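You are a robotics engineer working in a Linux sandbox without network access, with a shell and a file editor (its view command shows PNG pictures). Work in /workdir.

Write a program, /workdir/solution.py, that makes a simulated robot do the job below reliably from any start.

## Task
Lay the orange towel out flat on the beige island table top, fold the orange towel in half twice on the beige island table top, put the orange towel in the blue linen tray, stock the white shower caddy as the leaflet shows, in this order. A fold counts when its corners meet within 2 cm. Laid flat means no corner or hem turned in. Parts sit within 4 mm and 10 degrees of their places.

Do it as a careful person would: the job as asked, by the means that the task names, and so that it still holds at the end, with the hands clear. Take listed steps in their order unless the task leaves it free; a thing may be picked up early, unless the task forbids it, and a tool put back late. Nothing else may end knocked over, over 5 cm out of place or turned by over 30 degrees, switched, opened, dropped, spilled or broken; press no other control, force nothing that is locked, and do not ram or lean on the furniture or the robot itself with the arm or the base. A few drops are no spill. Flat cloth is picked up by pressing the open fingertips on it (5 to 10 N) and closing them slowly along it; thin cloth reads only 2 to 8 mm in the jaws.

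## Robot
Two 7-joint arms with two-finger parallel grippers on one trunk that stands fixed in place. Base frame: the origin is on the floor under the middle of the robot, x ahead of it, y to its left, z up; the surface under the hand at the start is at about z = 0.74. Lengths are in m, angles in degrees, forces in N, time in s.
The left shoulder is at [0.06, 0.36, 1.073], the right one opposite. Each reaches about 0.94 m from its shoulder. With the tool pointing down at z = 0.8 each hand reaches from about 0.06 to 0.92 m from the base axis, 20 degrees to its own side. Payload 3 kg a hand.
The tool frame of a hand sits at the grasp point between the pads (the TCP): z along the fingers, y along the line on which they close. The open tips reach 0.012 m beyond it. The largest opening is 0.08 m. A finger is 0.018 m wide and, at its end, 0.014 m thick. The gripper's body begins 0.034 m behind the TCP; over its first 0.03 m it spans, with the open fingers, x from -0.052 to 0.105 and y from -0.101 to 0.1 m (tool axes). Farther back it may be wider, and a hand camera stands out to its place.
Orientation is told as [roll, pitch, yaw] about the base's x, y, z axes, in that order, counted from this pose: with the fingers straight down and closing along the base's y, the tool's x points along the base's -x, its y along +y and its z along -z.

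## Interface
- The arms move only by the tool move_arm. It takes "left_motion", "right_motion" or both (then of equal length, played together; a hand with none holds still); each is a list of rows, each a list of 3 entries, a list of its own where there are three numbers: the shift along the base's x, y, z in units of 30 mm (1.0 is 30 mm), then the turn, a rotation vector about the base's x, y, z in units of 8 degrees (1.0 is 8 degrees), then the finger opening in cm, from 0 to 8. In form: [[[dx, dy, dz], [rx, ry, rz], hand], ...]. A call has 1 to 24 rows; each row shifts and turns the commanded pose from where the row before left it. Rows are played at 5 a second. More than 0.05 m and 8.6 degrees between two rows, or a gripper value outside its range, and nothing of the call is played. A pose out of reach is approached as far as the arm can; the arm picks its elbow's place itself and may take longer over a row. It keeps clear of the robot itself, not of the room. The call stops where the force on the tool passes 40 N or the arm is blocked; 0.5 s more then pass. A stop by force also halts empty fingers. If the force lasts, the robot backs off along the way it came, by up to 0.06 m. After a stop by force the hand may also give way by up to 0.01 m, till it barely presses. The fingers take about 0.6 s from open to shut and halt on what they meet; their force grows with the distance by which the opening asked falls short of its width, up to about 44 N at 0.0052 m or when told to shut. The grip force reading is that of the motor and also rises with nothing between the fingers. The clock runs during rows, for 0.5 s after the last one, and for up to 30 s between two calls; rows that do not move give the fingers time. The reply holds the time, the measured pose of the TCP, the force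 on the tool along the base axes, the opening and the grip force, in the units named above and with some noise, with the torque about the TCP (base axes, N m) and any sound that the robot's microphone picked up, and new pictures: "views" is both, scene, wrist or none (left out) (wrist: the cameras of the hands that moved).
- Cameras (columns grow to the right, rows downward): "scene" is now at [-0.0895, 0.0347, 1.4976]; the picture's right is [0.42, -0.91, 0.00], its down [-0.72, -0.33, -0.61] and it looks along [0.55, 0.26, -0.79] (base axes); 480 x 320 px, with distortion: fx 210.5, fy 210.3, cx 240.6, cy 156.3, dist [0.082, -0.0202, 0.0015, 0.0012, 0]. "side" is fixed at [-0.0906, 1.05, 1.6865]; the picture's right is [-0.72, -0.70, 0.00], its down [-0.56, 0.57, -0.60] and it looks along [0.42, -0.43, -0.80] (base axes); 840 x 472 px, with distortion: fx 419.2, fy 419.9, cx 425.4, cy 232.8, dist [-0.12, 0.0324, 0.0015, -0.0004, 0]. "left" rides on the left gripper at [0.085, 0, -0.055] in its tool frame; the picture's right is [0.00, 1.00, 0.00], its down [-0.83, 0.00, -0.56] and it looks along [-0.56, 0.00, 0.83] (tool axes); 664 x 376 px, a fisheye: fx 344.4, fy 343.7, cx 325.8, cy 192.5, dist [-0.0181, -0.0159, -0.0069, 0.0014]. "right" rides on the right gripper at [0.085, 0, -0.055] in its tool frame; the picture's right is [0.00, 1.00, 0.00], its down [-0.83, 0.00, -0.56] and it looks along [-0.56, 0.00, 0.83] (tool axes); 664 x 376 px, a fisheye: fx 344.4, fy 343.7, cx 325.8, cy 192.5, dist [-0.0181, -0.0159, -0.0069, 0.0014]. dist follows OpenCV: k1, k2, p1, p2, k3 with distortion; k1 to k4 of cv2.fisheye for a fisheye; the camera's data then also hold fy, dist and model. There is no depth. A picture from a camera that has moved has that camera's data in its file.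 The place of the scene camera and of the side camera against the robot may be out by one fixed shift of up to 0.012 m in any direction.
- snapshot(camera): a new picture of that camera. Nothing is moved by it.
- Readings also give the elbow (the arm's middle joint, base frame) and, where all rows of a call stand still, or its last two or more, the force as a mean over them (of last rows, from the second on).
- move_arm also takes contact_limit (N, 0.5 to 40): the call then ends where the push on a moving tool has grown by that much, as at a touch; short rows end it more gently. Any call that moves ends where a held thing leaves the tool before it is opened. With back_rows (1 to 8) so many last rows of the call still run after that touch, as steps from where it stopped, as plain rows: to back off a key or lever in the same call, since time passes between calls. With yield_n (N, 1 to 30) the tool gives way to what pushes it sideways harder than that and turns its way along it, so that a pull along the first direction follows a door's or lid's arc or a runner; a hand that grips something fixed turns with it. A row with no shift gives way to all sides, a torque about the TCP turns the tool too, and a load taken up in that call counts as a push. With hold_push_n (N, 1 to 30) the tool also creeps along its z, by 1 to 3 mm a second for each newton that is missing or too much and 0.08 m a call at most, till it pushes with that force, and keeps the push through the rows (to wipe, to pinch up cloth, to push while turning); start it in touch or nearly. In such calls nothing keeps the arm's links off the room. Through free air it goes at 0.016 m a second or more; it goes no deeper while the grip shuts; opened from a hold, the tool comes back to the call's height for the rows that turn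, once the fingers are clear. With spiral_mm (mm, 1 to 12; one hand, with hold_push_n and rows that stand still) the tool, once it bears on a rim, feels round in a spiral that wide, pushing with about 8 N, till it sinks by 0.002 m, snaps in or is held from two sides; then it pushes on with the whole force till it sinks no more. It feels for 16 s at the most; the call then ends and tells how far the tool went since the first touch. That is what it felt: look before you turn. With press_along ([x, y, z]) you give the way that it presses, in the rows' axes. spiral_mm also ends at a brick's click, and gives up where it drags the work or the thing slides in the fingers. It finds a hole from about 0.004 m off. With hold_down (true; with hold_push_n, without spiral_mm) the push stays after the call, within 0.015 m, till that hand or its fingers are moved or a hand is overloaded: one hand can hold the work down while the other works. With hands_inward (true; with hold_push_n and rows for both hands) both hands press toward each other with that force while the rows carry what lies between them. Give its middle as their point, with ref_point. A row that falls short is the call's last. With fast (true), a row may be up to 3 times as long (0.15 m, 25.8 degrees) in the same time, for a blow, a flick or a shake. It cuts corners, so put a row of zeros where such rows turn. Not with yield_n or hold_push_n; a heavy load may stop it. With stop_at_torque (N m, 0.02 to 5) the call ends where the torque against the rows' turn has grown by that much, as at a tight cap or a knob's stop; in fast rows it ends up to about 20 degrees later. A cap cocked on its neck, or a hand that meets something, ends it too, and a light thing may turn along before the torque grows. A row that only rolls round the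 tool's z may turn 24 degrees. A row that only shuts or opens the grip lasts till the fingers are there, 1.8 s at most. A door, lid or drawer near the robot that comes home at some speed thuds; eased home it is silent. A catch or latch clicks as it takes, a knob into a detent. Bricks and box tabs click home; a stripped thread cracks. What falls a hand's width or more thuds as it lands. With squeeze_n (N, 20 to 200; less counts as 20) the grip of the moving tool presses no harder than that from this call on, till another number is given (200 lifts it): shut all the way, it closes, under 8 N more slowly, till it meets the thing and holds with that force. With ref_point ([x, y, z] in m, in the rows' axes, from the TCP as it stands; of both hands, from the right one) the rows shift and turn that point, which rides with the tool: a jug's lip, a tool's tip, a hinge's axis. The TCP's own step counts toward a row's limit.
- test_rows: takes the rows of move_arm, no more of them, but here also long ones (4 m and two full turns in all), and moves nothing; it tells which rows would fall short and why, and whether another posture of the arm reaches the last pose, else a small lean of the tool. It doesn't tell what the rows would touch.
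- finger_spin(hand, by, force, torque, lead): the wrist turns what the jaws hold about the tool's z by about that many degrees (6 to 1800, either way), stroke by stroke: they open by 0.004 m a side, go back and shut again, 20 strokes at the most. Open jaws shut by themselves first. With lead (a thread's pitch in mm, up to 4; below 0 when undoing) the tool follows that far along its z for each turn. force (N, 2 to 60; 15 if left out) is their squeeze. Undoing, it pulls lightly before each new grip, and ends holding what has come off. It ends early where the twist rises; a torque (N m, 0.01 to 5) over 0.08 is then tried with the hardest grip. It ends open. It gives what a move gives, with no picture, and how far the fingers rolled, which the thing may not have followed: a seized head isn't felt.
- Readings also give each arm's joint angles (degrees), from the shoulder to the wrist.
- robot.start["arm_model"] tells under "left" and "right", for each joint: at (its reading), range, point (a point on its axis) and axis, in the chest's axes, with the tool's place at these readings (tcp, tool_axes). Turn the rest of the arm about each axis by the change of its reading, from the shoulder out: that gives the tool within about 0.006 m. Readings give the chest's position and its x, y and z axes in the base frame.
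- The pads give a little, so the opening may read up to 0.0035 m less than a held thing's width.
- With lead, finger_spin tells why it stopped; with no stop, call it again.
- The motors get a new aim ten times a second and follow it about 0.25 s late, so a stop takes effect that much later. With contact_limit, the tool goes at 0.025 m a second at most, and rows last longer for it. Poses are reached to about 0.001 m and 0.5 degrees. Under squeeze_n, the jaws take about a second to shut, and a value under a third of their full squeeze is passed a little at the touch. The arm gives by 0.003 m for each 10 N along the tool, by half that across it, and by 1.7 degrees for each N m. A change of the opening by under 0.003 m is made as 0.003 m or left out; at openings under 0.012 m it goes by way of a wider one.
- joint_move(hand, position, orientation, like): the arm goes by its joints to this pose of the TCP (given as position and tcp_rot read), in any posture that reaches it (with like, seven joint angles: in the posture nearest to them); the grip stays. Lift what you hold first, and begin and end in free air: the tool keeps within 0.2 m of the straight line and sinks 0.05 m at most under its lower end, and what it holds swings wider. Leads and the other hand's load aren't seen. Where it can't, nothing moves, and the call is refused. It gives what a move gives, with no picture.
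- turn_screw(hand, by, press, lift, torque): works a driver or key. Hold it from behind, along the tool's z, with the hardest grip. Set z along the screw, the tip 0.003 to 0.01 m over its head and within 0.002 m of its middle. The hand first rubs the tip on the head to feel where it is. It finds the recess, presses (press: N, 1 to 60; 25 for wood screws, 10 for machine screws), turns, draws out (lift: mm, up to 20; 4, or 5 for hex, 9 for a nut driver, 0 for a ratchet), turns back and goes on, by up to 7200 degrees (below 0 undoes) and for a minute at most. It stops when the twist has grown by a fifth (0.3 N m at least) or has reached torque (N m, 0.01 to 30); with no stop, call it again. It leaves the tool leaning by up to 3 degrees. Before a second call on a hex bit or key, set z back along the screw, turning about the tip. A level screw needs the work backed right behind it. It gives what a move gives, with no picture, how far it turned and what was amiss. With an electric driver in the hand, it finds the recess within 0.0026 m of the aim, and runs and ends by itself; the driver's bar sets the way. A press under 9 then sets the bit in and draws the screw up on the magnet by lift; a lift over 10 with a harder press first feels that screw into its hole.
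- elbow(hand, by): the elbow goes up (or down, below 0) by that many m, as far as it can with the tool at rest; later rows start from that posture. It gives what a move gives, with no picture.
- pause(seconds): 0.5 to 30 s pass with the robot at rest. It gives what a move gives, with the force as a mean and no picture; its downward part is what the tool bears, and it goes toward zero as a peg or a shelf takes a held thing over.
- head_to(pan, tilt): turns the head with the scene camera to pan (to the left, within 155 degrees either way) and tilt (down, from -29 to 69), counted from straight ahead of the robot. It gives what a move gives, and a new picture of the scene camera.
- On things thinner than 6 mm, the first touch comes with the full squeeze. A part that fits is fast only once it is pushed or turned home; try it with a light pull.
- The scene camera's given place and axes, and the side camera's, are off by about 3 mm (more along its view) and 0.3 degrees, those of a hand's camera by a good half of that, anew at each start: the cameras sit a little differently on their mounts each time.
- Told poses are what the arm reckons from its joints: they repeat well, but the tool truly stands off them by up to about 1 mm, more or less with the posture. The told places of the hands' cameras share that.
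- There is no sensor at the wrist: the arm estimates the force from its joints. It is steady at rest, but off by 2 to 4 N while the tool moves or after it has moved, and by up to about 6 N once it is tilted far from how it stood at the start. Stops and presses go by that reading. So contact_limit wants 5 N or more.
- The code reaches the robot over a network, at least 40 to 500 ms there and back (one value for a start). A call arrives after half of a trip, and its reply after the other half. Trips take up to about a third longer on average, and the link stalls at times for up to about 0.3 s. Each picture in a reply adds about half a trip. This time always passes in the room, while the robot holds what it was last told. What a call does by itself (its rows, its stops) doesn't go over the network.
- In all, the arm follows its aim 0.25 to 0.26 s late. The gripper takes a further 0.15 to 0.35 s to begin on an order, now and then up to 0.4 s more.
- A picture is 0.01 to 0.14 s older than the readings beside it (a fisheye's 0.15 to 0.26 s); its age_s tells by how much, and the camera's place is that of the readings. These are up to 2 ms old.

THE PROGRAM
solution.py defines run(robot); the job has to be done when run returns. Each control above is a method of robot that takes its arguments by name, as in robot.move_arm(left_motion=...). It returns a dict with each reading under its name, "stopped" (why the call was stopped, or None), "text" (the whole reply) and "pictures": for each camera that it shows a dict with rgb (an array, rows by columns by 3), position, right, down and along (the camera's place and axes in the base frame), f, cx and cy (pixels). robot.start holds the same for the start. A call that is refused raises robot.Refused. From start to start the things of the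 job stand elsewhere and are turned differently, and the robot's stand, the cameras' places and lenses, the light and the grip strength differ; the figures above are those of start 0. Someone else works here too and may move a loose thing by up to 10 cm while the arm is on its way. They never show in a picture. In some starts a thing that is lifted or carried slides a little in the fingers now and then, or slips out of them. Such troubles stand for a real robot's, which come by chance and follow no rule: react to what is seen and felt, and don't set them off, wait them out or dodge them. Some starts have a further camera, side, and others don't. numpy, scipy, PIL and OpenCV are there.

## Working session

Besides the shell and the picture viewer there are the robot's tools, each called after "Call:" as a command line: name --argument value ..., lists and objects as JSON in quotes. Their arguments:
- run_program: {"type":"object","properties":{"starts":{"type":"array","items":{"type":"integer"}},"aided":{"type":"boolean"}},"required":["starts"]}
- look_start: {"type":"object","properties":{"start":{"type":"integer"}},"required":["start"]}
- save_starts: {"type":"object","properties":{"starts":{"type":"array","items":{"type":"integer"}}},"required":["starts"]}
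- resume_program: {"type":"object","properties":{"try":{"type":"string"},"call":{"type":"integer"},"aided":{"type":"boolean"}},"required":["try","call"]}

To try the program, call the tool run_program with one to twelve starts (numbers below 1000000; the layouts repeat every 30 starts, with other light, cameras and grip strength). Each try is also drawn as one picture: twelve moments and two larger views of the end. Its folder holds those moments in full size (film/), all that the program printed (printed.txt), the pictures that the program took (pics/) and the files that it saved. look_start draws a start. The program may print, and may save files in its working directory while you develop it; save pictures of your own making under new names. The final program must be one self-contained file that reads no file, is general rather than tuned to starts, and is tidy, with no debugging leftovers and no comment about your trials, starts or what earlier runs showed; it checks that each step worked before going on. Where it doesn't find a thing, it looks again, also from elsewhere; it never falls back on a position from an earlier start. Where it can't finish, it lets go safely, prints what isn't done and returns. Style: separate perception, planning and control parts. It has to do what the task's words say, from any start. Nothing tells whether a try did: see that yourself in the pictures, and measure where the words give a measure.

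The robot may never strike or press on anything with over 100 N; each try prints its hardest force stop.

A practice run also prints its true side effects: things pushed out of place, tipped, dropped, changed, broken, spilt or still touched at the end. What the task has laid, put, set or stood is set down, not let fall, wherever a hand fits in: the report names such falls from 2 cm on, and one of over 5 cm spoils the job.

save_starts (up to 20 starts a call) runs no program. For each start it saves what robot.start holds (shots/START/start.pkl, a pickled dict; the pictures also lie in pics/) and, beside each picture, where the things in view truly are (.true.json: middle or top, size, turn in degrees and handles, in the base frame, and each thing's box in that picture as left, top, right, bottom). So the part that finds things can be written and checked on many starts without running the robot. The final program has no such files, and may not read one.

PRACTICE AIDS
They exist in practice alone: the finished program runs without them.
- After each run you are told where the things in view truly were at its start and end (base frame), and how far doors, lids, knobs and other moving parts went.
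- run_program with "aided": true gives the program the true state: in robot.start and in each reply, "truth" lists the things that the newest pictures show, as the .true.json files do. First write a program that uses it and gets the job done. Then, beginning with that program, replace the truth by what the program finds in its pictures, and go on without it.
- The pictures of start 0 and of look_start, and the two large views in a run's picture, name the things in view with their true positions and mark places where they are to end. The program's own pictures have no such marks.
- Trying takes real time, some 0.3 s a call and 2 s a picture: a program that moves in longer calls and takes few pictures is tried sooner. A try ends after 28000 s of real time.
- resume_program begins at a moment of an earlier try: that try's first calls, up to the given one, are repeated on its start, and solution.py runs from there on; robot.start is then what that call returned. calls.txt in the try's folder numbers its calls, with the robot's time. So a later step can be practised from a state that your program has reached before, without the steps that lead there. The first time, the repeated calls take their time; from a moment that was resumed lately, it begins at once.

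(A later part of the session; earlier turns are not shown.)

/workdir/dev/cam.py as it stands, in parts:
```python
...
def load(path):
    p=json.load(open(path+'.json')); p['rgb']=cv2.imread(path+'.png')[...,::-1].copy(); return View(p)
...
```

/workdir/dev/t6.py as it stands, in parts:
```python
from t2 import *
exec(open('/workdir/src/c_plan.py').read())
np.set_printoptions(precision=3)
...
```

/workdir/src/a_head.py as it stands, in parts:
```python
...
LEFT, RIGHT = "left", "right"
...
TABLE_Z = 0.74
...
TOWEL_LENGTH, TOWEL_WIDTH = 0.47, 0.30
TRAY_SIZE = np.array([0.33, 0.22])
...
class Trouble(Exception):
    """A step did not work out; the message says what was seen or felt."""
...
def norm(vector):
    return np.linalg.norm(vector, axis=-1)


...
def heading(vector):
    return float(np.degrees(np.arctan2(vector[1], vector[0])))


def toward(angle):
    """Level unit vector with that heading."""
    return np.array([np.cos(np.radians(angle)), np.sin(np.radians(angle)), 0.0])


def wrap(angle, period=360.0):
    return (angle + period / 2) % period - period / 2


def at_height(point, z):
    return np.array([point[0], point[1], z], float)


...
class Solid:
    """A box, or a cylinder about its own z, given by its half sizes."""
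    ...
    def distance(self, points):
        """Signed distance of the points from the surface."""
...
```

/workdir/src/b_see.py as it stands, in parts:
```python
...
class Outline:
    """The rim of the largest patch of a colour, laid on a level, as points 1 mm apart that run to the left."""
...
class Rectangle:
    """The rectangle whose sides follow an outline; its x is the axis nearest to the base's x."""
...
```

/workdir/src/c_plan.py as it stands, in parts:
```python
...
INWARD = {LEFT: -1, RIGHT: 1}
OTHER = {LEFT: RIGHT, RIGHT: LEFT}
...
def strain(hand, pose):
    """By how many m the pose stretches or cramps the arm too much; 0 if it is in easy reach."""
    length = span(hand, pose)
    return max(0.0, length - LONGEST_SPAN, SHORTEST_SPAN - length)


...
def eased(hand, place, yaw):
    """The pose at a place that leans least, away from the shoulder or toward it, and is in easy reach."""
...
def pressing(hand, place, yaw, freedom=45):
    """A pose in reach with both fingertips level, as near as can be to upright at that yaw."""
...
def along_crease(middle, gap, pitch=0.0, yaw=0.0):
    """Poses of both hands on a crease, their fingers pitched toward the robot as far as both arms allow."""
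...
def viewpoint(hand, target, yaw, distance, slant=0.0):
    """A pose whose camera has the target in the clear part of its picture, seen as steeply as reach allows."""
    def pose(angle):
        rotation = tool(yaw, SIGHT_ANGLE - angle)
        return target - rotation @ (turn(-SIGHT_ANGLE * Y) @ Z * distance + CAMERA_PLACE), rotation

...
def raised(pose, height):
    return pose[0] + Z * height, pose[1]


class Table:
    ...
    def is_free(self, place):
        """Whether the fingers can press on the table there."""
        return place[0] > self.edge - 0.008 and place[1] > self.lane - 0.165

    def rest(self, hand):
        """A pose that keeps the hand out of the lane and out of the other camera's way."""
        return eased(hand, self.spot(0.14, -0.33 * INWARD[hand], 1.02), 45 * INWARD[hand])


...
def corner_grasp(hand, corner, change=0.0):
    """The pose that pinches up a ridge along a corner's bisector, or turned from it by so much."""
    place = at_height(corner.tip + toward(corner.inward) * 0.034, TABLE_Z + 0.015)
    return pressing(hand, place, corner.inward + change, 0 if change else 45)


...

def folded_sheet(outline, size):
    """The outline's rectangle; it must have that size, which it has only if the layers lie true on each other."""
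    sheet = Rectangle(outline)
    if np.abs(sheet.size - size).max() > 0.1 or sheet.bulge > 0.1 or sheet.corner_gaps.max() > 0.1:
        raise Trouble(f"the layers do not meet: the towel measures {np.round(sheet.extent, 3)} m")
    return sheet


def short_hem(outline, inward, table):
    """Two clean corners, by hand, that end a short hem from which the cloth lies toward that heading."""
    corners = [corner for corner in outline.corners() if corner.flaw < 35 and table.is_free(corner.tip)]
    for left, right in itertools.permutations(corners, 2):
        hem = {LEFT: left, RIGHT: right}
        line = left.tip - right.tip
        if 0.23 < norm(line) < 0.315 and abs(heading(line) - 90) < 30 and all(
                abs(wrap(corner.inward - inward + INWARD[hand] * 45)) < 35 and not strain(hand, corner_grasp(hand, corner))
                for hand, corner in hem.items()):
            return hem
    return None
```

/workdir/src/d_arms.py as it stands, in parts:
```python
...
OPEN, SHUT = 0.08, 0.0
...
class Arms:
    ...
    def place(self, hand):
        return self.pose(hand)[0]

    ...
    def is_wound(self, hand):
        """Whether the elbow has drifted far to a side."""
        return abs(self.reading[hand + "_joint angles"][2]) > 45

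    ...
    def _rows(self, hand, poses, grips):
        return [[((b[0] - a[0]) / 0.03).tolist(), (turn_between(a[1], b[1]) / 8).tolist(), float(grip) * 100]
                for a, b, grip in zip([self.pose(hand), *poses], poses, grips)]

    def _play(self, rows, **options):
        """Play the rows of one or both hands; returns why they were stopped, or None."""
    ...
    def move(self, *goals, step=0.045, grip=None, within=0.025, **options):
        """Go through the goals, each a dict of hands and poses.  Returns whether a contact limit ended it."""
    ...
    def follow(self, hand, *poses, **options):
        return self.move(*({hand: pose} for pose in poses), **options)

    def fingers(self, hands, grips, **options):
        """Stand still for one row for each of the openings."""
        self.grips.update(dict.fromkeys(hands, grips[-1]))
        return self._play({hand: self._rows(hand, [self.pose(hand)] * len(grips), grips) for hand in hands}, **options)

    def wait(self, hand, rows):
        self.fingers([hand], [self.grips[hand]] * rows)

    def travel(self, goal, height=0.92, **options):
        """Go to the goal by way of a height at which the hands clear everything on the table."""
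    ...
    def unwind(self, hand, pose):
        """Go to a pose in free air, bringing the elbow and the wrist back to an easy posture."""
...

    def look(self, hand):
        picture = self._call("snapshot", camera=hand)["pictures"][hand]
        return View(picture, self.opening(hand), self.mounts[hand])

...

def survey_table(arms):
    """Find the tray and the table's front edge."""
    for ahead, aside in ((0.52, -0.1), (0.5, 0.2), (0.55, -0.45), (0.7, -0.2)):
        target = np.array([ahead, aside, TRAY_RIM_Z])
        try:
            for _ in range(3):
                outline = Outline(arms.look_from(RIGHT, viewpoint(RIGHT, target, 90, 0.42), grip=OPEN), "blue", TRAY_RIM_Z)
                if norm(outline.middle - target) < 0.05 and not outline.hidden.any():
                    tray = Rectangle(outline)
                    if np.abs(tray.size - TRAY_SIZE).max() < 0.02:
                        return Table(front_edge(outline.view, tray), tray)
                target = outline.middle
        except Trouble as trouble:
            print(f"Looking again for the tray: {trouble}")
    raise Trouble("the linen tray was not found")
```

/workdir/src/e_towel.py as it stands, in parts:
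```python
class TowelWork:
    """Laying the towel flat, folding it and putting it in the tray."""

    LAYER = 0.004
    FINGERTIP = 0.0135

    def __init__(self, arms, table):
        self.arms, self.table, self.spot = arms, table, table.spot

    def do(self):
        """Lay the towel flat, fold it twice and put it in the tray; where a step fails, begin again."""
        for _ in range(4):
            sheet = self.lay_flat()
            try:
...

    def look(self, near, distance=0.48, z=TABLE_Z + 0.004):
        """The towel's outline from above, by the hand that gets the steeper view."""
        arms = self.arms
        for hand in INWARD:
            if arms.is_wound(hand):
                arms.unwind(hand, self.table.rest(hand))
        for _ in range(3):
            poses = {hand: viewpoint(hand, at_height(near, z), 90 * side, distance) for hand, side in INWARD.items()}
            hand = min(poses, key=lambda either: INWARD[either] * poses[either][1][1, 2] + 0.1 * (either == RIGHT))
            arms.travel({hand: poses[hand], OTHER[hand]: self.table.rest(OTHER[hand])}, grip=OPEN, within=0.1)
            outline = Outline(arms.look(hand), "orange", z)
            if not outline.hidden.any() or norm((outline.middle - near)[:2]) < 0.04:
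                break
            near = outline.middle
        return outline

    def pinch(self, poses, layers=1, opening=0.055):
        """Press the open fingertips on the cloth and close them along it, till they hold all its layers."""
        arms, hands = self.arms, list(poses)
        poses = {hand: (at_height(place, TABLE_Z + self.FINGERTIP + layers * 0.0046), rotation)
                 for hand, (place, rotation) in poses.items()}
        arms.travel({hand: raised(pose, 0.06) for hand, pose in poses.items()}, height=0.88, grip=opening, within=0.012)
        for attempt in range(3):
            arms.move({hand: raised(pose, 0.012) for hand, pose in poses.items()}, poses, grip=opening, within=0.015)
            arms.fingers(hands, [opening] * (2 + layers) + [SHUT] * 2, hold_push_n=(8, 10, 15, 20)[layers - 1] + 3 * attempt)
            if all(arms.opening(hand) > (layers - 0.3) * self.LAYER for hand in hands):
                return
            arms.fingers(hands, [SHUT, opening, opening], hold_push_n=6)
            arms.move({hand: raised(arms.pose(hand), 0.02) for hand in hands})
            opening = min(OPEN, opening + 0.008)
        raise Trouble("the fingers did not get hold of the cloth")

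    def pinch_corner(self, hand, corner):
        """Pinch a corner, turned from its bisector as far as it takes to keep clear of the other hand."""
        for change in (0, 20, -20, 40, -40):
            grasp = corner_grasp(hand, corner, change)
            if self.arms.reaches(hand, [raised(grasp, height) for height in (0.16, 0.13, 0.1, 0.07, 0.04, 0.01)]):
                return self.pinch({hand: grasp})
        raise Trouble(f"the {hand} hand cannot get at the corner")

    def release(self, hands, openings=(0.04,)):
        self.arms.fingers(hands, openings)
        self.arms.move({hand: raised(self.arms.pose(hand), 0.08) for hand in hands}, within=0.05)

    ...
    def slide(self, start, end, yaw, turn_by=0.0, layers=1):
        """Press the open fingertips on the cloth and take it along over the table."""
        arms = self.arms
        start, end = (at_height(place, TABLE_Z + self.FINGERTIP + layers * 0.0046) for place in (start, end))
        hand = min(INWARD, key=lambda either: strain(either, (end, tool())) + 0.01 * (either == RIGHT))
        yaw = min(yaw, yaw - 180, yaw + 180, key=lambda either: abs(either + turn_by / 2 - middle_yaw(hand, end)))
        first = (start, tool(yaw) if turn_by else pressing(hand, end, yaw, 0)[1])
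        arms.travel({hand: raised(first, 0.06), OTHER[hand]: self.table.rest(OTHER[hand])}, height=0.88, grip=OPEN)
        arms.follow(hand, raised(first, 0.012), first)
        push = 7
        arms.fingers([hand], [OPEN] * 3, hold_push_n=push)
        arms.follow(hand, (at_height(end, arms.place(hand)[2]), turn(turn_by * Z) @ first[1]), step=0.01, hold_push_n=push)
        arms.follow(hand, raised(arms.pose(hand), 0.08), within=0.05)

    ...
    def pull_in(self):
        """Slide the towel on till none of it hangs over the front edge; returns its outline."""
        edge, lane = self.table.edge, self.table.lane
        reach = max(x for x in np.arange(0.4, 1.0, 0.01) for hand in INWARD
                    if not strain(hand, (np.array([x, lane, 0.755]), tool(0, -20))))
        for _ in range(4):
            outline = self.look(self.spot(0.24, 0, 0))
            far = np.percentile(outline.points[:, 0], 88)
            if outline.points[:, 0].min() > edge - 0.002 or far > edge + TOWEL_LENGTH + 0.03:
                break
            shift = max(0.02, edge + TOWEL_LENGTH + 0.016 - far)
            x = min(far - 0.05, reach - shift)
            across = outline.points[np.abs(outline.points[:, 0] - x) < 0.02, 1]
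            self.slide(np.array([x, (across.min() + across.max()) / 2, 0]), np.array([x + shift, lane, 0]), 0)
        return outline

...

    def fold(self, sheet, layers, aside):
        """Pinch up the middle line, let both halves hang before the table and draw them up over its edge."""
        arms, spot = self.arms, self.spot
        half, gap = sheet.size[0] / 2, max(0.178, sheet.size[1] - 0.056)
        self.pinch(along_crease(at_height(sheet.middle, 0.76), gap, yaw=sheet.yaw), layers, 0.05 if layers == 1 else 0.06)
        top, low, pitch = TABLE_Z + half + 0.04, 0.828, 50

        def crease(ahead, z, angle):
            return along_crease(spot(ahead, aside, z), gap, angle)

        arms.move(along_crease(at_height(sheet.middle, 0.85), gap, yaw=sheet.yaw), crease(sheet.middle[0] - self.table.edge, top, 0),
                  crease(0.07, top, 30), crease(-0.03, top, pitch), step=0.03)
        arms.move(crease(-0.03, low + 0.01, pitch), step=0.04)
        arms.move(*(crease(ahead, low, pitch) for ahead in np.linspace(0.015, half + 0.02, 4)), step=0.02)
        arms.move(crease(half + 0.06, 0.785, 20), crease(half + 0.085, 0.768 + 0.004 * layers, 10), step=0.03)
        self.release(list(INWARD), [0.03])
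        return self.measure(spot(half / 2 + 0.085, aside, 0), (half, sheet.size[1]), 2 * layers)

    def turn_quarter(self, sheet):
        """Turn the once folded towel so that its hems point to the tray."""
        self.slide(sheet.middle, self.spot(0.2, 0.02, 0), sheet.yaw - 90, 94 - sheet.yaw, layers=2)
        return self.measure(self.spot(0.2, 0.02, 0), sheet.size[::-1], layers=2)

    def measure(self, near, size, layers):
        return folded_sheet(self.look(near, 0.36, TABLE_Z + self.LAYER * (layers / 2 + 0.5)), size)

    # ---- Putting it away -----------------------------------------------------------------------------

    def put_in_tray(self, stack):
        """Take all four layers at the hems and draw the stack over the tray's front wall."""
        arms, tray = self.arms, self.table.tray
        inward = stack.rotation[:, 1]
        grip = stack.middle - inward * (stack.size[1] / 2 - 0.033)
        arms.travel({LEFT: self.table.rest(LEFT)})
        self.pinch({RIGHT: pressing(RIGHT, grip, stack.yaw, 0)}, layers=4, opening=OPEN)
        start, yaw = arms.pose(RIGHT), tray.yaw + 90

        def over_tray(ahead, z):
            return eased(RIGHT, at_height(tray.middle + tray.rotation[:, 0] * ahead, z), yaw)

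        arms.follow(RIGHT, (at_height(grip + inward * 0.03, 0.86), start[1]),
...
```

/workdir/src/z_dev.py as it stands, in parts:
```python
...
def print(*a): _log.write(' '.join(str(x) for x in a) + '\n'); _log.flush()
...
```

```bash
cd /workdir && python - <<'E'
p='src/c_plan.py'; s=open(p).read()
s=s.replace('''                abs(wrap(corner.inward - inward + INWARD[hand] * 45)) < 35 and not strain(hand, corner_grasp(hand, corner))
''','''                abs(wrap(corner.inward - heading(toward(inward) + Y * INWARD[hand]))) < 35
                and not strain(hand, corner_grasp(hand, corner))
''')
a=s.index('def folded_sheet'); b=s.index('def short_hem')
s=s[:a]+'''def folded_sheet(outline, size, slack):
    """The outline's rectangle; it has the given size only if the layers lie true on each other."""
    sheet = Rectangle(outline)
    if (sheet.size - size).max() > slack or (size - sheet.size).max() > 0.025 or sheet.bulge > 0.012 + slack:
        raise Trouble(f"the layers do not meet: the towel measures {np.round(sheet.extent, 3)} m")
    return sheet


'''+s[b:]
s=s.replace('''        """Whether the fingers can press on the table there."""
        return place[0] > self.edge - 0.008 and place[1] > self.lane - 0.165
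''','''        """Whether the fingers can press down there: on the table beside the tray, or well inside the tray."""
        in_tray = Solid(self.tray.middle, (*TRAY_SIZE / 2, 1), self.tray.rotation).distance(place) < -0.06
        return in_tray or place[0] > self.edge - 0.008 and place[1] > self.lane - 0.165
''')
open(p,'w').write(s)

p='src/d_arms.py'; s=open(p).read()
s=s.replace('''    def wait(self, hand, rows):''','''    def open_aside(self, hand, opening, shift, **options):
        """Open the fingers bit by bit while the hand shifts, so that one of them stays where it is."""
        (place, rotation), shares = self.pose(hand), np.arange(1, 13) / 12
        self.grips[hand] = opening
        grips = self.opening(hand) + shares * (opening - self.opening(hand))
        self._play({hand: self._rows(hand, [(place + shift * share, rotation) for share in shares], grips)}, **options)

    def wait(self, hand, rows):''')
a=s.index('def survey_table')
s=s[:a]+'''def survey_table(arms, near=()):
    """Find the tray and the table's front edge."""
    for ahead, aside in (*near, (0.52, -0.1), (0.5, 0.2), (0.55, -0.45), (0.7, -0.2)):
'''+s[a:].split('\n',3)[3]
open(p,'w').write(s)

p='src/e_towel.py'; s=open(p).read()
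a=s.index("    def look(self"); b=s.index("    def pinch_corner")
s=s[:a]+'''    def look(self, near, distance=0.48, z=TABLE_Z + 0.004):
        """The towel's outline from above, by the hand that gets the steeper view."""
        arms = self.arms
        for hand in INWARD:
            if arms.is_wound(hand):
                arms.unwind(hand, self.table.rest(hand))
        for _ in range(3):
            poses = {hand: viewpoint(hand, at_height(near, z), 90 * side, distance) for hand, side in INWARD.items()}
            handicap = {LEFT: float(near[1] < self.table.lane - 0.12), RIGHT: 0.1}
            hand = min(poses, key=lambda either: INWARD[either] * poses[either][1][1, 2] + handicap[either])
            if norm((arms.place(OTHER[hand]) - poses[hand][0])[:2]) < 0.25:
                arms.travel({OTHER[hand]: self.table.rest(OTHER[hand])}, grip=OPEN, within=0.1)
            arms.travel({hand: poses[hand], OTHER[hand]: self.table.rest(OTHER[hand])}, grip=OPEN, within=0.1)
            outline = Outline(arms.look(hand), "orange", z)
            if not outline.hidden.any() or norm((outline.middle - near)[:2]) < 0.04:
                break
            near = outline.middle
        return outline

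    def pinch(self, poses, layers=1):
        """Press the open fingertips on the cloth and close them along it, till they hold all its layers."""
        arms, hands, (opening, push) = self.arms, list(poses), self.PINCHES[layers]
        poses = {hand: (at_height(place, self.pressing_height(layers)), rotation) for hand, (place, rotation) in poses.items()}
        arms.travel({hand: raised(pose, 0.06) for hand, pose in poses.items()}, height=0.88, grip=opening, within=0.012)
        for attempt in range(3):
            arms.move({hand: raised(pose, 0.025) for hand, pose in poses.items()}, grip=opening, within=0.015)
            arms.move(poses, contact_limit=12)
            arms.fingers(hands, [opening] * (2 + layers) + [SHUT] * 2, hold_push_n=push + 3 * attempt)
            if all(arms.opening(hand) > (layers - 0.1) * self.LAYER - 0.0008 * (layers == 1) for hand in hands):
                return
            arms.fingers(hands, [SHUT, opening, opening], hold_push_n=push)
            opening = min(OPEN, opening + 0.008)
        arms.move({hand: raised(arms.pose(hand), 0.05) for hand in hands})
        raise Trouble("the fingers did not get hold of the cloth")

    def pressing_height(self, layers):
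        return TABLE_Z + 0.0135 + layers * 0.0046

    def check_layers(self, hands, layers):
        if any(self.arms.opening(hand) < (layers - 0.45) * self.LAYER for hand in hands):
            raise Trouble("a layer of the towel slipped out of the fingers")

'''+s[b:]
s=s.replace('''    FINGERTIP = 0.0135
''','''    PINCHES = {1: (0.055, 8), 2: (0.065, 14), 4: (OPEN, 22)}  # by layers: the opening and the push in N
''')
s=s.replace("at_height(place, TABLE_Z + self.FINGERTIP + layers * 0.0046) for place in (start, end)","at_height(place, self.pressing_height(layers)) for place in (start, end)")
s=s.replace('''        push = 7
''','').replace("[OPEN] * 3, hold_push_n=push","[OPEN] * 3, hold_push_n=7").replace("step=0.01, hold_push_n=push","step=0.01, hold_push_n=7")
s=s.replace("outline.points[:, 0].min() > edge - 0.002 or","outline.points[:, 0].min() > edge + 0.004 or")
s=s.replace("shift = max(0.02, edge + TOWEL_LENGTH + 0.016 - far)","shift = max(0.02, edge + TOWEL_LENGTH + 0.02 - far)")
s=s.replace("if not outline.hidden.any() or norm","if not outline.hidden.any() or norm")
a=s.index("    def fold(self")
s=s[:a]+'''    def fold(self, sheet, layers, aside):
        """Pinch up the middle line, let both halves hang before the table and draw them up over its edge."""
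        arms, spot, hands = self.arms, self.spot, list(INWARD)
        half, gap = sheet.size[0] / 2, max(0.178, sheet.size[1] - 0.056)
        middle = sheet.middle - sheet.rotation[:, 0] * 0.0005 * layers
        self.pinch(along_crease(at_height(middle, 0.76), gap, yaw=sheet.yaw), layers)
        top, low, pitch = TABLE_Z + half + 0.04, 0.828, 50

        def crease(ahead, z, angle):
            return along_crease(spot(ahead, aside, z), gap, angle)

        arms.move(along_crease(at_height(middle, 0.85), gap, yaw=sheet.yaw), crease(middle[0] - self.table.edge, top, 0),
                  crease(0.07, top, 30), step=0.03)
        self.check_layers(hands, layers)
        arms.move(crease(-0.03, top, pitch), crease(-0.03, low + 0.01, pitch), step=0.035)
        arms.move(*(crease(ahead, low, pitch) for ahead in np.linspace(0.015, half + 0.02, 4)), step=0.02)
        self.check_layers(hands, layers)
        arms.move(crease(half + 0.06, 0.785, 20), crease(half + 0.085, 0.768 + 0.004 * layers, 10), step=0.03)
        arms.fingers(hands, [0.03])
        arms.move(crease(half + 0.125, 0.775 + 0.004 * layers, 10), crease(half + 0.135, 0.86, 10), step=0.02, within=0.05)
        size = (half + 0.0125 * (layers - 1), sheet.size[1] + 0.003)
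        return self.measure(spot(half / 2 + 0.085, aside, 0), size, 2 * layers)

    def turn_quarter(self, sheet):
        """Turn the once folded towel so that its hems point to the tray."""
        self.slide(sheet.middle, self.spot(0.2, 0.02, 0), sheet.yaw - 90, 90 - sheet.yaw, layers=2)
        return self.measure(self.spot(0.2, 0.02, 0), (TOWEL_WIDTH - 0.005, TOWEL_LENGTH / 2 + 0.002), layers=2)

    def measure(self, near, size, layers, slack=0.008):
        return folded_sheet(self.look(near, 0.38, TABLE_Z + self.LAYER * (layers / 2 + 0.5)), np.array(size), slack)

    # ---- Putting it away -----------------------------------------------------------------------------

    def put_in_tray(self, stack):
        """Take all four layers at the hems and draw the stack over the tray's front wall."""
        arms, inward = self.arms, stack.rotation[:, 1]
        grip = stack.middle - inward * (stack.size[1] / 2 - 0.06)
        arms.travel({LEFT: self.table.rest(LEFT)})
        tray = survey_table(arms, [self.table.tray.middle[:2]]).tray
        self.pinch({RIGHT: pressing(RIGHT, grip, stack.yaw, 0)}, layers=4)

        def over_tray(ahead, z):
            return eased(RIGHT, at_height(tray.middle + tray.rotation[:, 0] * ahead, z), tray.yaw + 90)

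        arms.follow(RIGHT, (at_height(grip + inward * 0.03, 0.86), arms.pose(RIGHT)[1]),
                    eased(RIGHT, at_height(grip + inward * 0.06, 0.98), stack.yaw), step=0.035)
        self.check_layers([RIGHT], 4)
        arms.follow(RIGHT, over_tray(-0.12, 0.98), over_tray(-0.215, 0.98), over_tray(-0.215, 0.86), step=0.035)
        arms.follow(RIGHT, over_tray(-0.19, 0.835), over_tray(-0.13, 0.825), over_tray(-0.06, 0.80), over_tray(0.078, 0.795), step=0.025)
        arms.follow(RIGHT, over_tray(0.076, 0.775), step=0.01)
        arms.fingers([RIGHT], [SHUT] * 3, hold_push_n=15)
        arms.open_aside(RIGHT, OPEN, -0.025 * tray.rotation[:, 0], hold_push_n=15)
        self.release([RIGHT], [OPEN])
        stack = self.measure(tray.middle, stack.size[::-1], layers=6, slack=0.012)
        if Solid(tray.middle, (*TRAY_SIZE / 2, 1), tray.rotation).distance(stack.corners).max() > 0:
            raise Trouble("the towel hangs over the tray's rim")


'''
open(p,'w').write(s)
E
sed -n '/^def survey_table/,$p' src/d_arms.py; cat dev/t3.py dev/t4.py; ls runs | grep ^029 | tr '\n' ' '; ls runs/029_start0 2>/dev/null | head -30
```

```text
def survey_table(arms, near=()):
    """Find the tray and the table's front edge."""
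    for ahead, aside in (*near, (0.52, -0.1), (0.5, 0.2), (0.55, -0.45), (0.7, -0.2)):
        target = np.array([ahead, aside, TRAY_RIM_Z])
        try:
            for _ in range(3):
                outline = Outline(arms.look_from(RIGHT, viewpoint(RIGHT, target, 90, 0.42), grip=OPEN), "blue", TRAY_RIM_Z)
                if norm(outline.middle - target) < 0.05 and not outline.hidden.any():
                    tray = Rectangle(outline)
                    if np.abs(tray.size - TRAY_SIZE).max() < 0.02:
                        return Table(front_edge(outline.view, tray), tray)
                target = outline.middle
        except Trouble as trouble:
            print(f"Looking again for the tray: {trouble}")
    raise Trouble("the linen tray was not found")


from t2 import *
mounts=pickle.load(open('/workdir/tmp/mounts.pkl','rb'))
def desc(it,p):
    up=p[1][:,2]; tilt=np.degrees(np.arccos(np.clip(up[2],-1,1))); return f't{tilt:.0f} '+(f'up{heading(up):.0f}' if tilt>45 else '')+('' if it.round else f' y{heading(p[1][:,0]):.1f}')
for s in (starts if len(sys.argv)<2 else map(int,sys.argv[1:])):
    cad,m=mounts[s]; T={}; V={}
    for t in ['over']+[f'survey{i}' for i in range(4)]: V[t],t2=G(s,t,m); T.update(t2)
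    c=np.array(T['white shower caddy']['centre']); o=c-[0.561,0.7,0.767]; bias=(cad[0]-c)*[1,1,0]
    print('==',s); P={}
    for it in ITEMS:
        t0=time.time(); p=find_item(it,list(V.values()),o+[0.25,0.35,0],o+[0.7,1.05,0],[caddy_solid(cad)]); P[it]=(p,time.time()-t0)
    for it in ITEMS:
        p,dt=P[it]; t=T[it.name]
        if p is None: print('  ',it.colour,'NOT FOUND',t['centre'],t['tilt']); continue
        others=[caddy_solid(cad)]+[x for j in ITEMS if j is not it and P[j][0] is not None for x in j.solids(P[j][0])]
        vs=[v for v in (G(s,it.colour[:3]+str(y),m)[0] for y in (70,0)) if v]
        if len(vs)<2: vs=[V['survey2'],V['survey3']]+vs
        q=refine_item(it,p,vs,others)
        print(f'   {it.colour:7s}',(p[0]-t['centre']-bias)*1e3,desc(it,p),'| close',None if q is None else ((q[0]-t['centre']-bias)*1e3).round(1).tolist(),'' if q is None else desc(it,q),'| true',t['tilt'],t['yaw'] if t['tilt'] or not it.round else '',f'{dt:.1f}s')
from t2 import *
from sheet import tile
COL={'pink':(255,0,128),'purple':(160,0,255),'blue':(0,255,255),'green':(0,255,0),'yellow':(255,255,0),'orange':(255,0,0)}
def over(v):
    im=(v.rgb*np.where(v.usable,1,0.6)[...,None]).astype(np.uint8)
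    for c,k in COL.items():
        cs=cv2.findContours(v.mask(c),cv2.RETR_LIST,cv2.CHAIN_APPROX_NONE)[0]; cv2.drawContours(im,cs,-1,k,1)
    return im[::-1,::-1]
if __name__=='__main__':
    save('a',tile([over(G(*a.split(':'))[0]) for a in sys.argv[1:]],3))
029_start100 029_start30 029_start35 029_start38 029_start42 029_start48 029_start49 029_start52 029_start53 029_start56 029_start57 029_start58 
```

```bash
cd /workdir && cat dev/t2.py | head -30; python - <<'E'
import json,glob,numpy as np
for s in range(30):
    T={}
    for f in glob.glob(f'/workdir/shots/{s}/pics/*.true.json'):
        j=json.load(open(f)); j=j if isinstance(j,list) else j.get('things',j)
        for t in j:
            if 'centre' in t: T[t['name']]=t
    tr=T.get('blue linen tray'); o=np.array(tr['centre'])-[0.49,0.015,0.757]
    out=[]
    for n,t in T.items():
        if t.get('tilt',0)>2: out.append(f"{n.split()[0][:3]} {np.round(np.array(t['centre'])-o,3).tolist()} t{t['tilt']} y{t['yaw']:.0f} {t.get('size') if s<3 else ''}")
    print(s,o[:2].round(2),'; '.join(out))
print([t for t in T.values() if t.get('tilt',0)>2])
E
```

```text
import sys,time,glob,pickle
exec(open('/workdir/src/a_head.py').read()+open('/workdir/src/b_see.py').read())
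np.set_printoptions(precision=1,suppress=True,linewidth=200)
starts=[100,30,35,38,48,49,52,53,56,57,58,42]
def G(s,t,mount=np.zeros(6)):
    fs=glob.glob(f'/workdir/runs/029_start{s}/snap*_{t}.pkl')
    if not fs: return None,{}
    r=pickle.load(open(fs[0],'rb')); return View(next(iter(r['pictures'].values())),0.08,mount),{t['name']:t for t in r['truth'] if 'centre' in t}
def save(n,im): cv2.imwrite('/workdir/tmp/'+n+'.png',np.ascontiguousarray(im[...,::-1]) if im.ndim==3 else im)
if __name__=='__main__':
  res=[]; mounts={}
  for s in starts:
    T={}; V={}
    for t in ['over']+[f'survey{i}' for i in range(4)]+[f'caddy{i}' for i in range(4)]: V[t],t2=G(s,t); T.update(t2)
    c=np.array(T['white shower caddy']['centre']); o=c-[0.561,0.7,0.767]
    t0=time.time(); rough=spot_caddy([V[f'survey{i}'] for i in range(4)],o+[0.27,0.4,0],o+[0.8,1.05,0]); t1=time.time()
    vs=[V[f'caddy{i}'] for i in range(4)]+[V[f'survey{i}'] for i in range(4)]
    a=fit_caddy(rough,vs[1:2],[],np.zeros(6))
    cad,m=fit_caddy(rough,vs,[],np.zeros(6),True); mounts[s]=(cad,m)
    each=[(fit_caddy(cad,[v],[],m) or [[c*np.nan]])[0][0][:2]-c[:2] for v in vs]
    print(s,'rough',(rough[0]-c)[:2]*1e3,'single',(a[0][0]-c)[:2]*1e3,'cal',(cad[0]-c)[:2]*1e3,round(heading(cad[1][:,0]),2),'m',m[:3]*1e3,m[3:]*10,'sd',np.nanstd(each,0)*1e3,round(t1-t0,1),round(time.time()-t1,1))
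    for v in vs[:4]:
        i,px=rim_pixels(v,cad,[],0.0015); r=np.full(len(RIM_POINTS),np.nan); r[i]=(((v.on_level(px,cad[0][2])-cad[0])@cad[1]-RIM_POINTS[i])*RIM_INWARD[i]).sum(1); res.append(r)
  pickle.dump(mounts,open('/workdir/tmp/mounts.pkl','wb'))
  r=np.nanmedian(res,0); k=0; np.set_printoptions(precision=2)
  for it in ITEMS:
    n=24 if it.round else 26; N=RIM_INWARD[k:k+n,:2]; A=np.hstack([N,np.abs(N) if not it.round else np.ones((n,1))]); ok=~np.isnan(r[k:k+n]); print(it.name,np.linalg.lstsq(A[ok],r[k:k+n][ok],rcond=None)[0]*1e3); k+=n
0 [0. 0.] blu [0.416, 0.884, 0.757] t90 y-179 [0.035, 0.035, 0.095]; pin [0.354, 0.837, 0.769] t12 y-70 [0.056, 0.022, 0.046]
1 [0. 0.] blu [0.476, 0.881, 0.758] t90 y-2 [0.035, 0.035, 0.095]; pur [0.337, 0.517, 0.755] t90 y0 [0.03, 0.03, 0.075]
2 [0.05 0.  ] gre [0.477, 0.485, 0.757] t90 y-3 [0.035, 0.035, 0.095]; pin [0.312, 0.787, 0.77] t16 y-149 [0.056, 0.022, 0.046]
3 [0. 0.] ora [0.503, 0.479, 0.758] t90 y-178 
4 [0.   0.05] 
5 [0.05 0.  ] gre [0.438, 0.88, 0.758] t90 y2 ; pur [0.48, 0.516, 0.755] t90 y169 ; pin [0.309, 0.707, 0.77] t14 y-170 
6 [0. 0.] 
7 [ 0.15 -0.35] pur [0.346, 0.513, 0.755] t90 y0 
8 [ 0.05 -0.05] blu [0.406, 0.878, 0.757] t90 y180 ; pin [0.287, 0.792, 0.751] t90 y-108 
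9 [0. 0.] 
10 [ 0.1  -0.05] 
11 [0. 0.] gre [0.539, 0.497, 0.758] t90 y2 
12 [0. 0.] pin [0.288, 0.803, 0.751] t90 y86 
13 [0.   0.05] pur [0.425, 0.514, 0.755] t90 y8 
14 [0. 0.] ora [0.32, 0.495, 0.758] t90 y177 
15 [0. 0.] 
16 [0. 0.] 
17 [0.05 0.  ] blu [0.429, 0.882, 0.758] t90 y2 ; pur [0.352, 0.516, 0.755] t90 y-178 
18 [ 0.05 -0.05] yel [0.348, 0.855, 0.75] t90 y46 
19 [0. 0.] blu [0.463, 0.886, 0.757] t90 y0 ; pur [0.496, 0.517, 0.755] t90 y180 ; yel [0.306, 0.6, 0.769] t13 y3 
20 [ 0.05 -0.05] 
21 [ 0.05 -0.1 ] yel [0.435, 0.834, 0.769] t13 y55 
22 [ 0.15 -0.35] pin [0.313, 0.82, 0.77] t17 y148 
23 [ 0.1  -0.05] gre [0.344, 0.497, 0.758] t90 y0 ; pin [0.418, 0.845, 0.751] t90 y7 
24 [ 0.05 -0.05] blu [0.462, 0.485, 0.758] t90 y-3 
25 [0. 0.] yel [0.292, 0.657, 0.75] t90 y-77 
26 [ 0.15 -0.35] yel [0.334, 0.521, 0.75] t90 y173 
27 [ 0.15 -0.35] pin [0.472, 0.838, 0.769] t12 y65 ; yel [0.287, 0.662, 0.75] t90 y53 
28 [0. 0.] pur [0.395, 0.511, 0.755] t90 y-177 ; yel [0.309, 0.732, 0.77] t14 y6 
29 [ 0.15 -0.35] yel [0.289, 0.627, 0.75] t90 y-87 
[{'name': 'yellow nail brush', 'centre': [0.439, 0.277, 0.75], 'size': [0.062, 0.02, 0.046], 'yaw': -87.0, 'tilt': 90, 'foot_top_z': [0.74, 0.76], 'box': [267, 18, 327, 63]}]
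```

```bash
cd /workdir/dev && cat e26.py; time python t3.py 2>&1 | cut -c1-150 | grep -E "==|NOT|None|t[1-8][0-9] |t1[0-9][0-9]|t[5-9] " | head -50
```

```text
def run(robot):
    b=X(robot); o=np.array(b.truth['blue linen tray_top']['top'])-[0.49,0.015,0.744]; o[2]=0; b.o=o; print('off',o)
    T=b.T
    b.go(left=(T(0.45,0.55,1.2),rpy(0,20,0)) if o[1]>-0.2 else carry(L,T(0.40,0.55,1.2),0),right=(T(0.44,0.05,1.15),rpy(0,20,0))); b.snap(L,'over'); b.snap(Rr,'tray')
    for i,(x,y,yaw) in enumerate([(0.45,0.56,0),(0.45,0.82,0),(0.43,0.76,60),(0.43,0.64,-60)]):
        b.go(left=(T(x,y,0.99),rpy(0,12,yaw))); b.still([L],[8]); b.snap(L,f'survey{i}')
    for i,(yaw,z) in enumerate([(-60,0.9),(0,0.9),(70,0.9),(0,0.96)]):
        b.go(left=(T(0.55,0.70,z),rpy(0,0,yaw))); b.still([L],[8]); b.snap(L,f'caddy{i}')
    for k in ['pink soap bar','yellow nail brush','orange lotion bottle','purple deodorant bottle','green shampoo bottle','blue shower gel bottle']:
        if k not in b.truth: continue
        c=b.truth[k]['centre']
        for yaw in ((0,70) if k[0] in 'py' or b.truth[k]['tilt'] else (0,)):
            b.go(left=carry(L,[c[0],c[1],0.89],yaw)); b.still([L],[8]); b.snap(L,f'{k[:3]}{yaw}')
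    if int(os.getcwd().split('start')[1])==100:
        b.go(left=([0.5,0.33,1.0],rpy(0,0,0)),right=([0.5,0.12,0.98],rv([50,0,0])@rpy(0,0,90)))
        b.snap(Rr,'hand0'); b.say('hand0',L,Rr)
        b.go(left=([0.5,0.33,1.0],rpy(0,0,-90),2.2)); b.still([L],[2.2]*2); b.snap(Rr,'hand90'); b.say('hand90',L,Rr)
        r=robot.test_rows(left_motion=[[[0,0,-3],[0,0,0],8],[[20,0,0],[0,0,0],8],[[-20,0,0],[0,0,0],8]]); print(r)
        r=robot.test_rows(left_motion=[[[0,0,-3],[0,0,0],8]]); print(r)
== 100
   orange  [-0.1 -0.1  0.5] t0  | close None  | true 0  1.1s
== 30
   purple  [ -4.8   3.2 -18.1] t163 up123 | close None  | true 0  0.4s
   pink    [-0.1  1.1 -6. ] t0  y109.0 | close [0.9, -0.0, -2.2] t11  y110.9 | true 12 -70.0 0.6s
== 35
   purple  [ 0.8 -0.3 -2.8] t105 up-94 | close [-1.0, 0.5, 4.7] t78 up-103 | true 90 169.0 1.3s
   pink    [-1.1 -0.4 -1. ] t13  y9.8 | close [0.5, 0.2, -2.5] t15  y9.7 | true 14 -170.0 0.4s
== 38
   blue    [ 0.9  0.5 -4.6] t101 up89 | close [1.7, -0.4, 0.5] t90 up89 | true 90 180.0 1.1s
   purple NOT FOUND [0.383, 0.558, 0.787] 0
== 48
   pink    [-1.1  1.7 -4.4] t6  y-46.3 | close [0.7, 0.4, 0.0] t0  y-46.4 | true 0 -47.0 0.5s
== 49
   purple  [-2.  18.4  8.9] t66 up98 | close None  | true 90 -180.0 0.9s
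   yellow  [-0.9 -0.6 -1.1] t15  y-176.8 | close [0.3, 0.4, -0.5] t15  y-177.2 | true 13 3.0 0.4s
== 52
   purple NOT FOUND [0.621, 0.361, 0.787] 0
   pink    [-0.7 -0.1 -0.6] t19  y-33.3 | close [1.1, -0.6, -1.7] t16  y-31.5 | true 17 148.0 0.6s
== 53
   purple NOT FOUND [0.452, 0.62, 0.787] 0
   pink    [-0.4 -0.9  2.8] t75 up-85 y5.5 | close [0.6, 0.3, 0.2] t91 up-83 y7.2 | true 90 7.0 0.9s
   yellow  [-21.1  32.8 -10. ] t0  y93.8 | close None  | true 0 157.0 0.8s
== 56
   blue    [-0.6 -0.6  0.5] t0  | close None  | true 0  1.0s
== 57
   pink    [ 1.1  1.5 -6. ] t0  y67.8 | close [1.7, 0.2, -3.8] t11  y65.1 | true 12 65.0 0.5s
== 58
   purple  [ 0.6 -0.8 -4.8] t103 up-86 | close [0.6, 0.9, -0.0] t90 up-86 | true 90 -177.0 1.4s
   yellow  [-0.9  0.2 -1. ] t13  y5.7 | close [0.1, 0.1, -1.5] t16  y6.3 | true 14 6.0 0.4s
== 42
real	1m28.352s
user	1m28.565s
sys	0m1.065s
```

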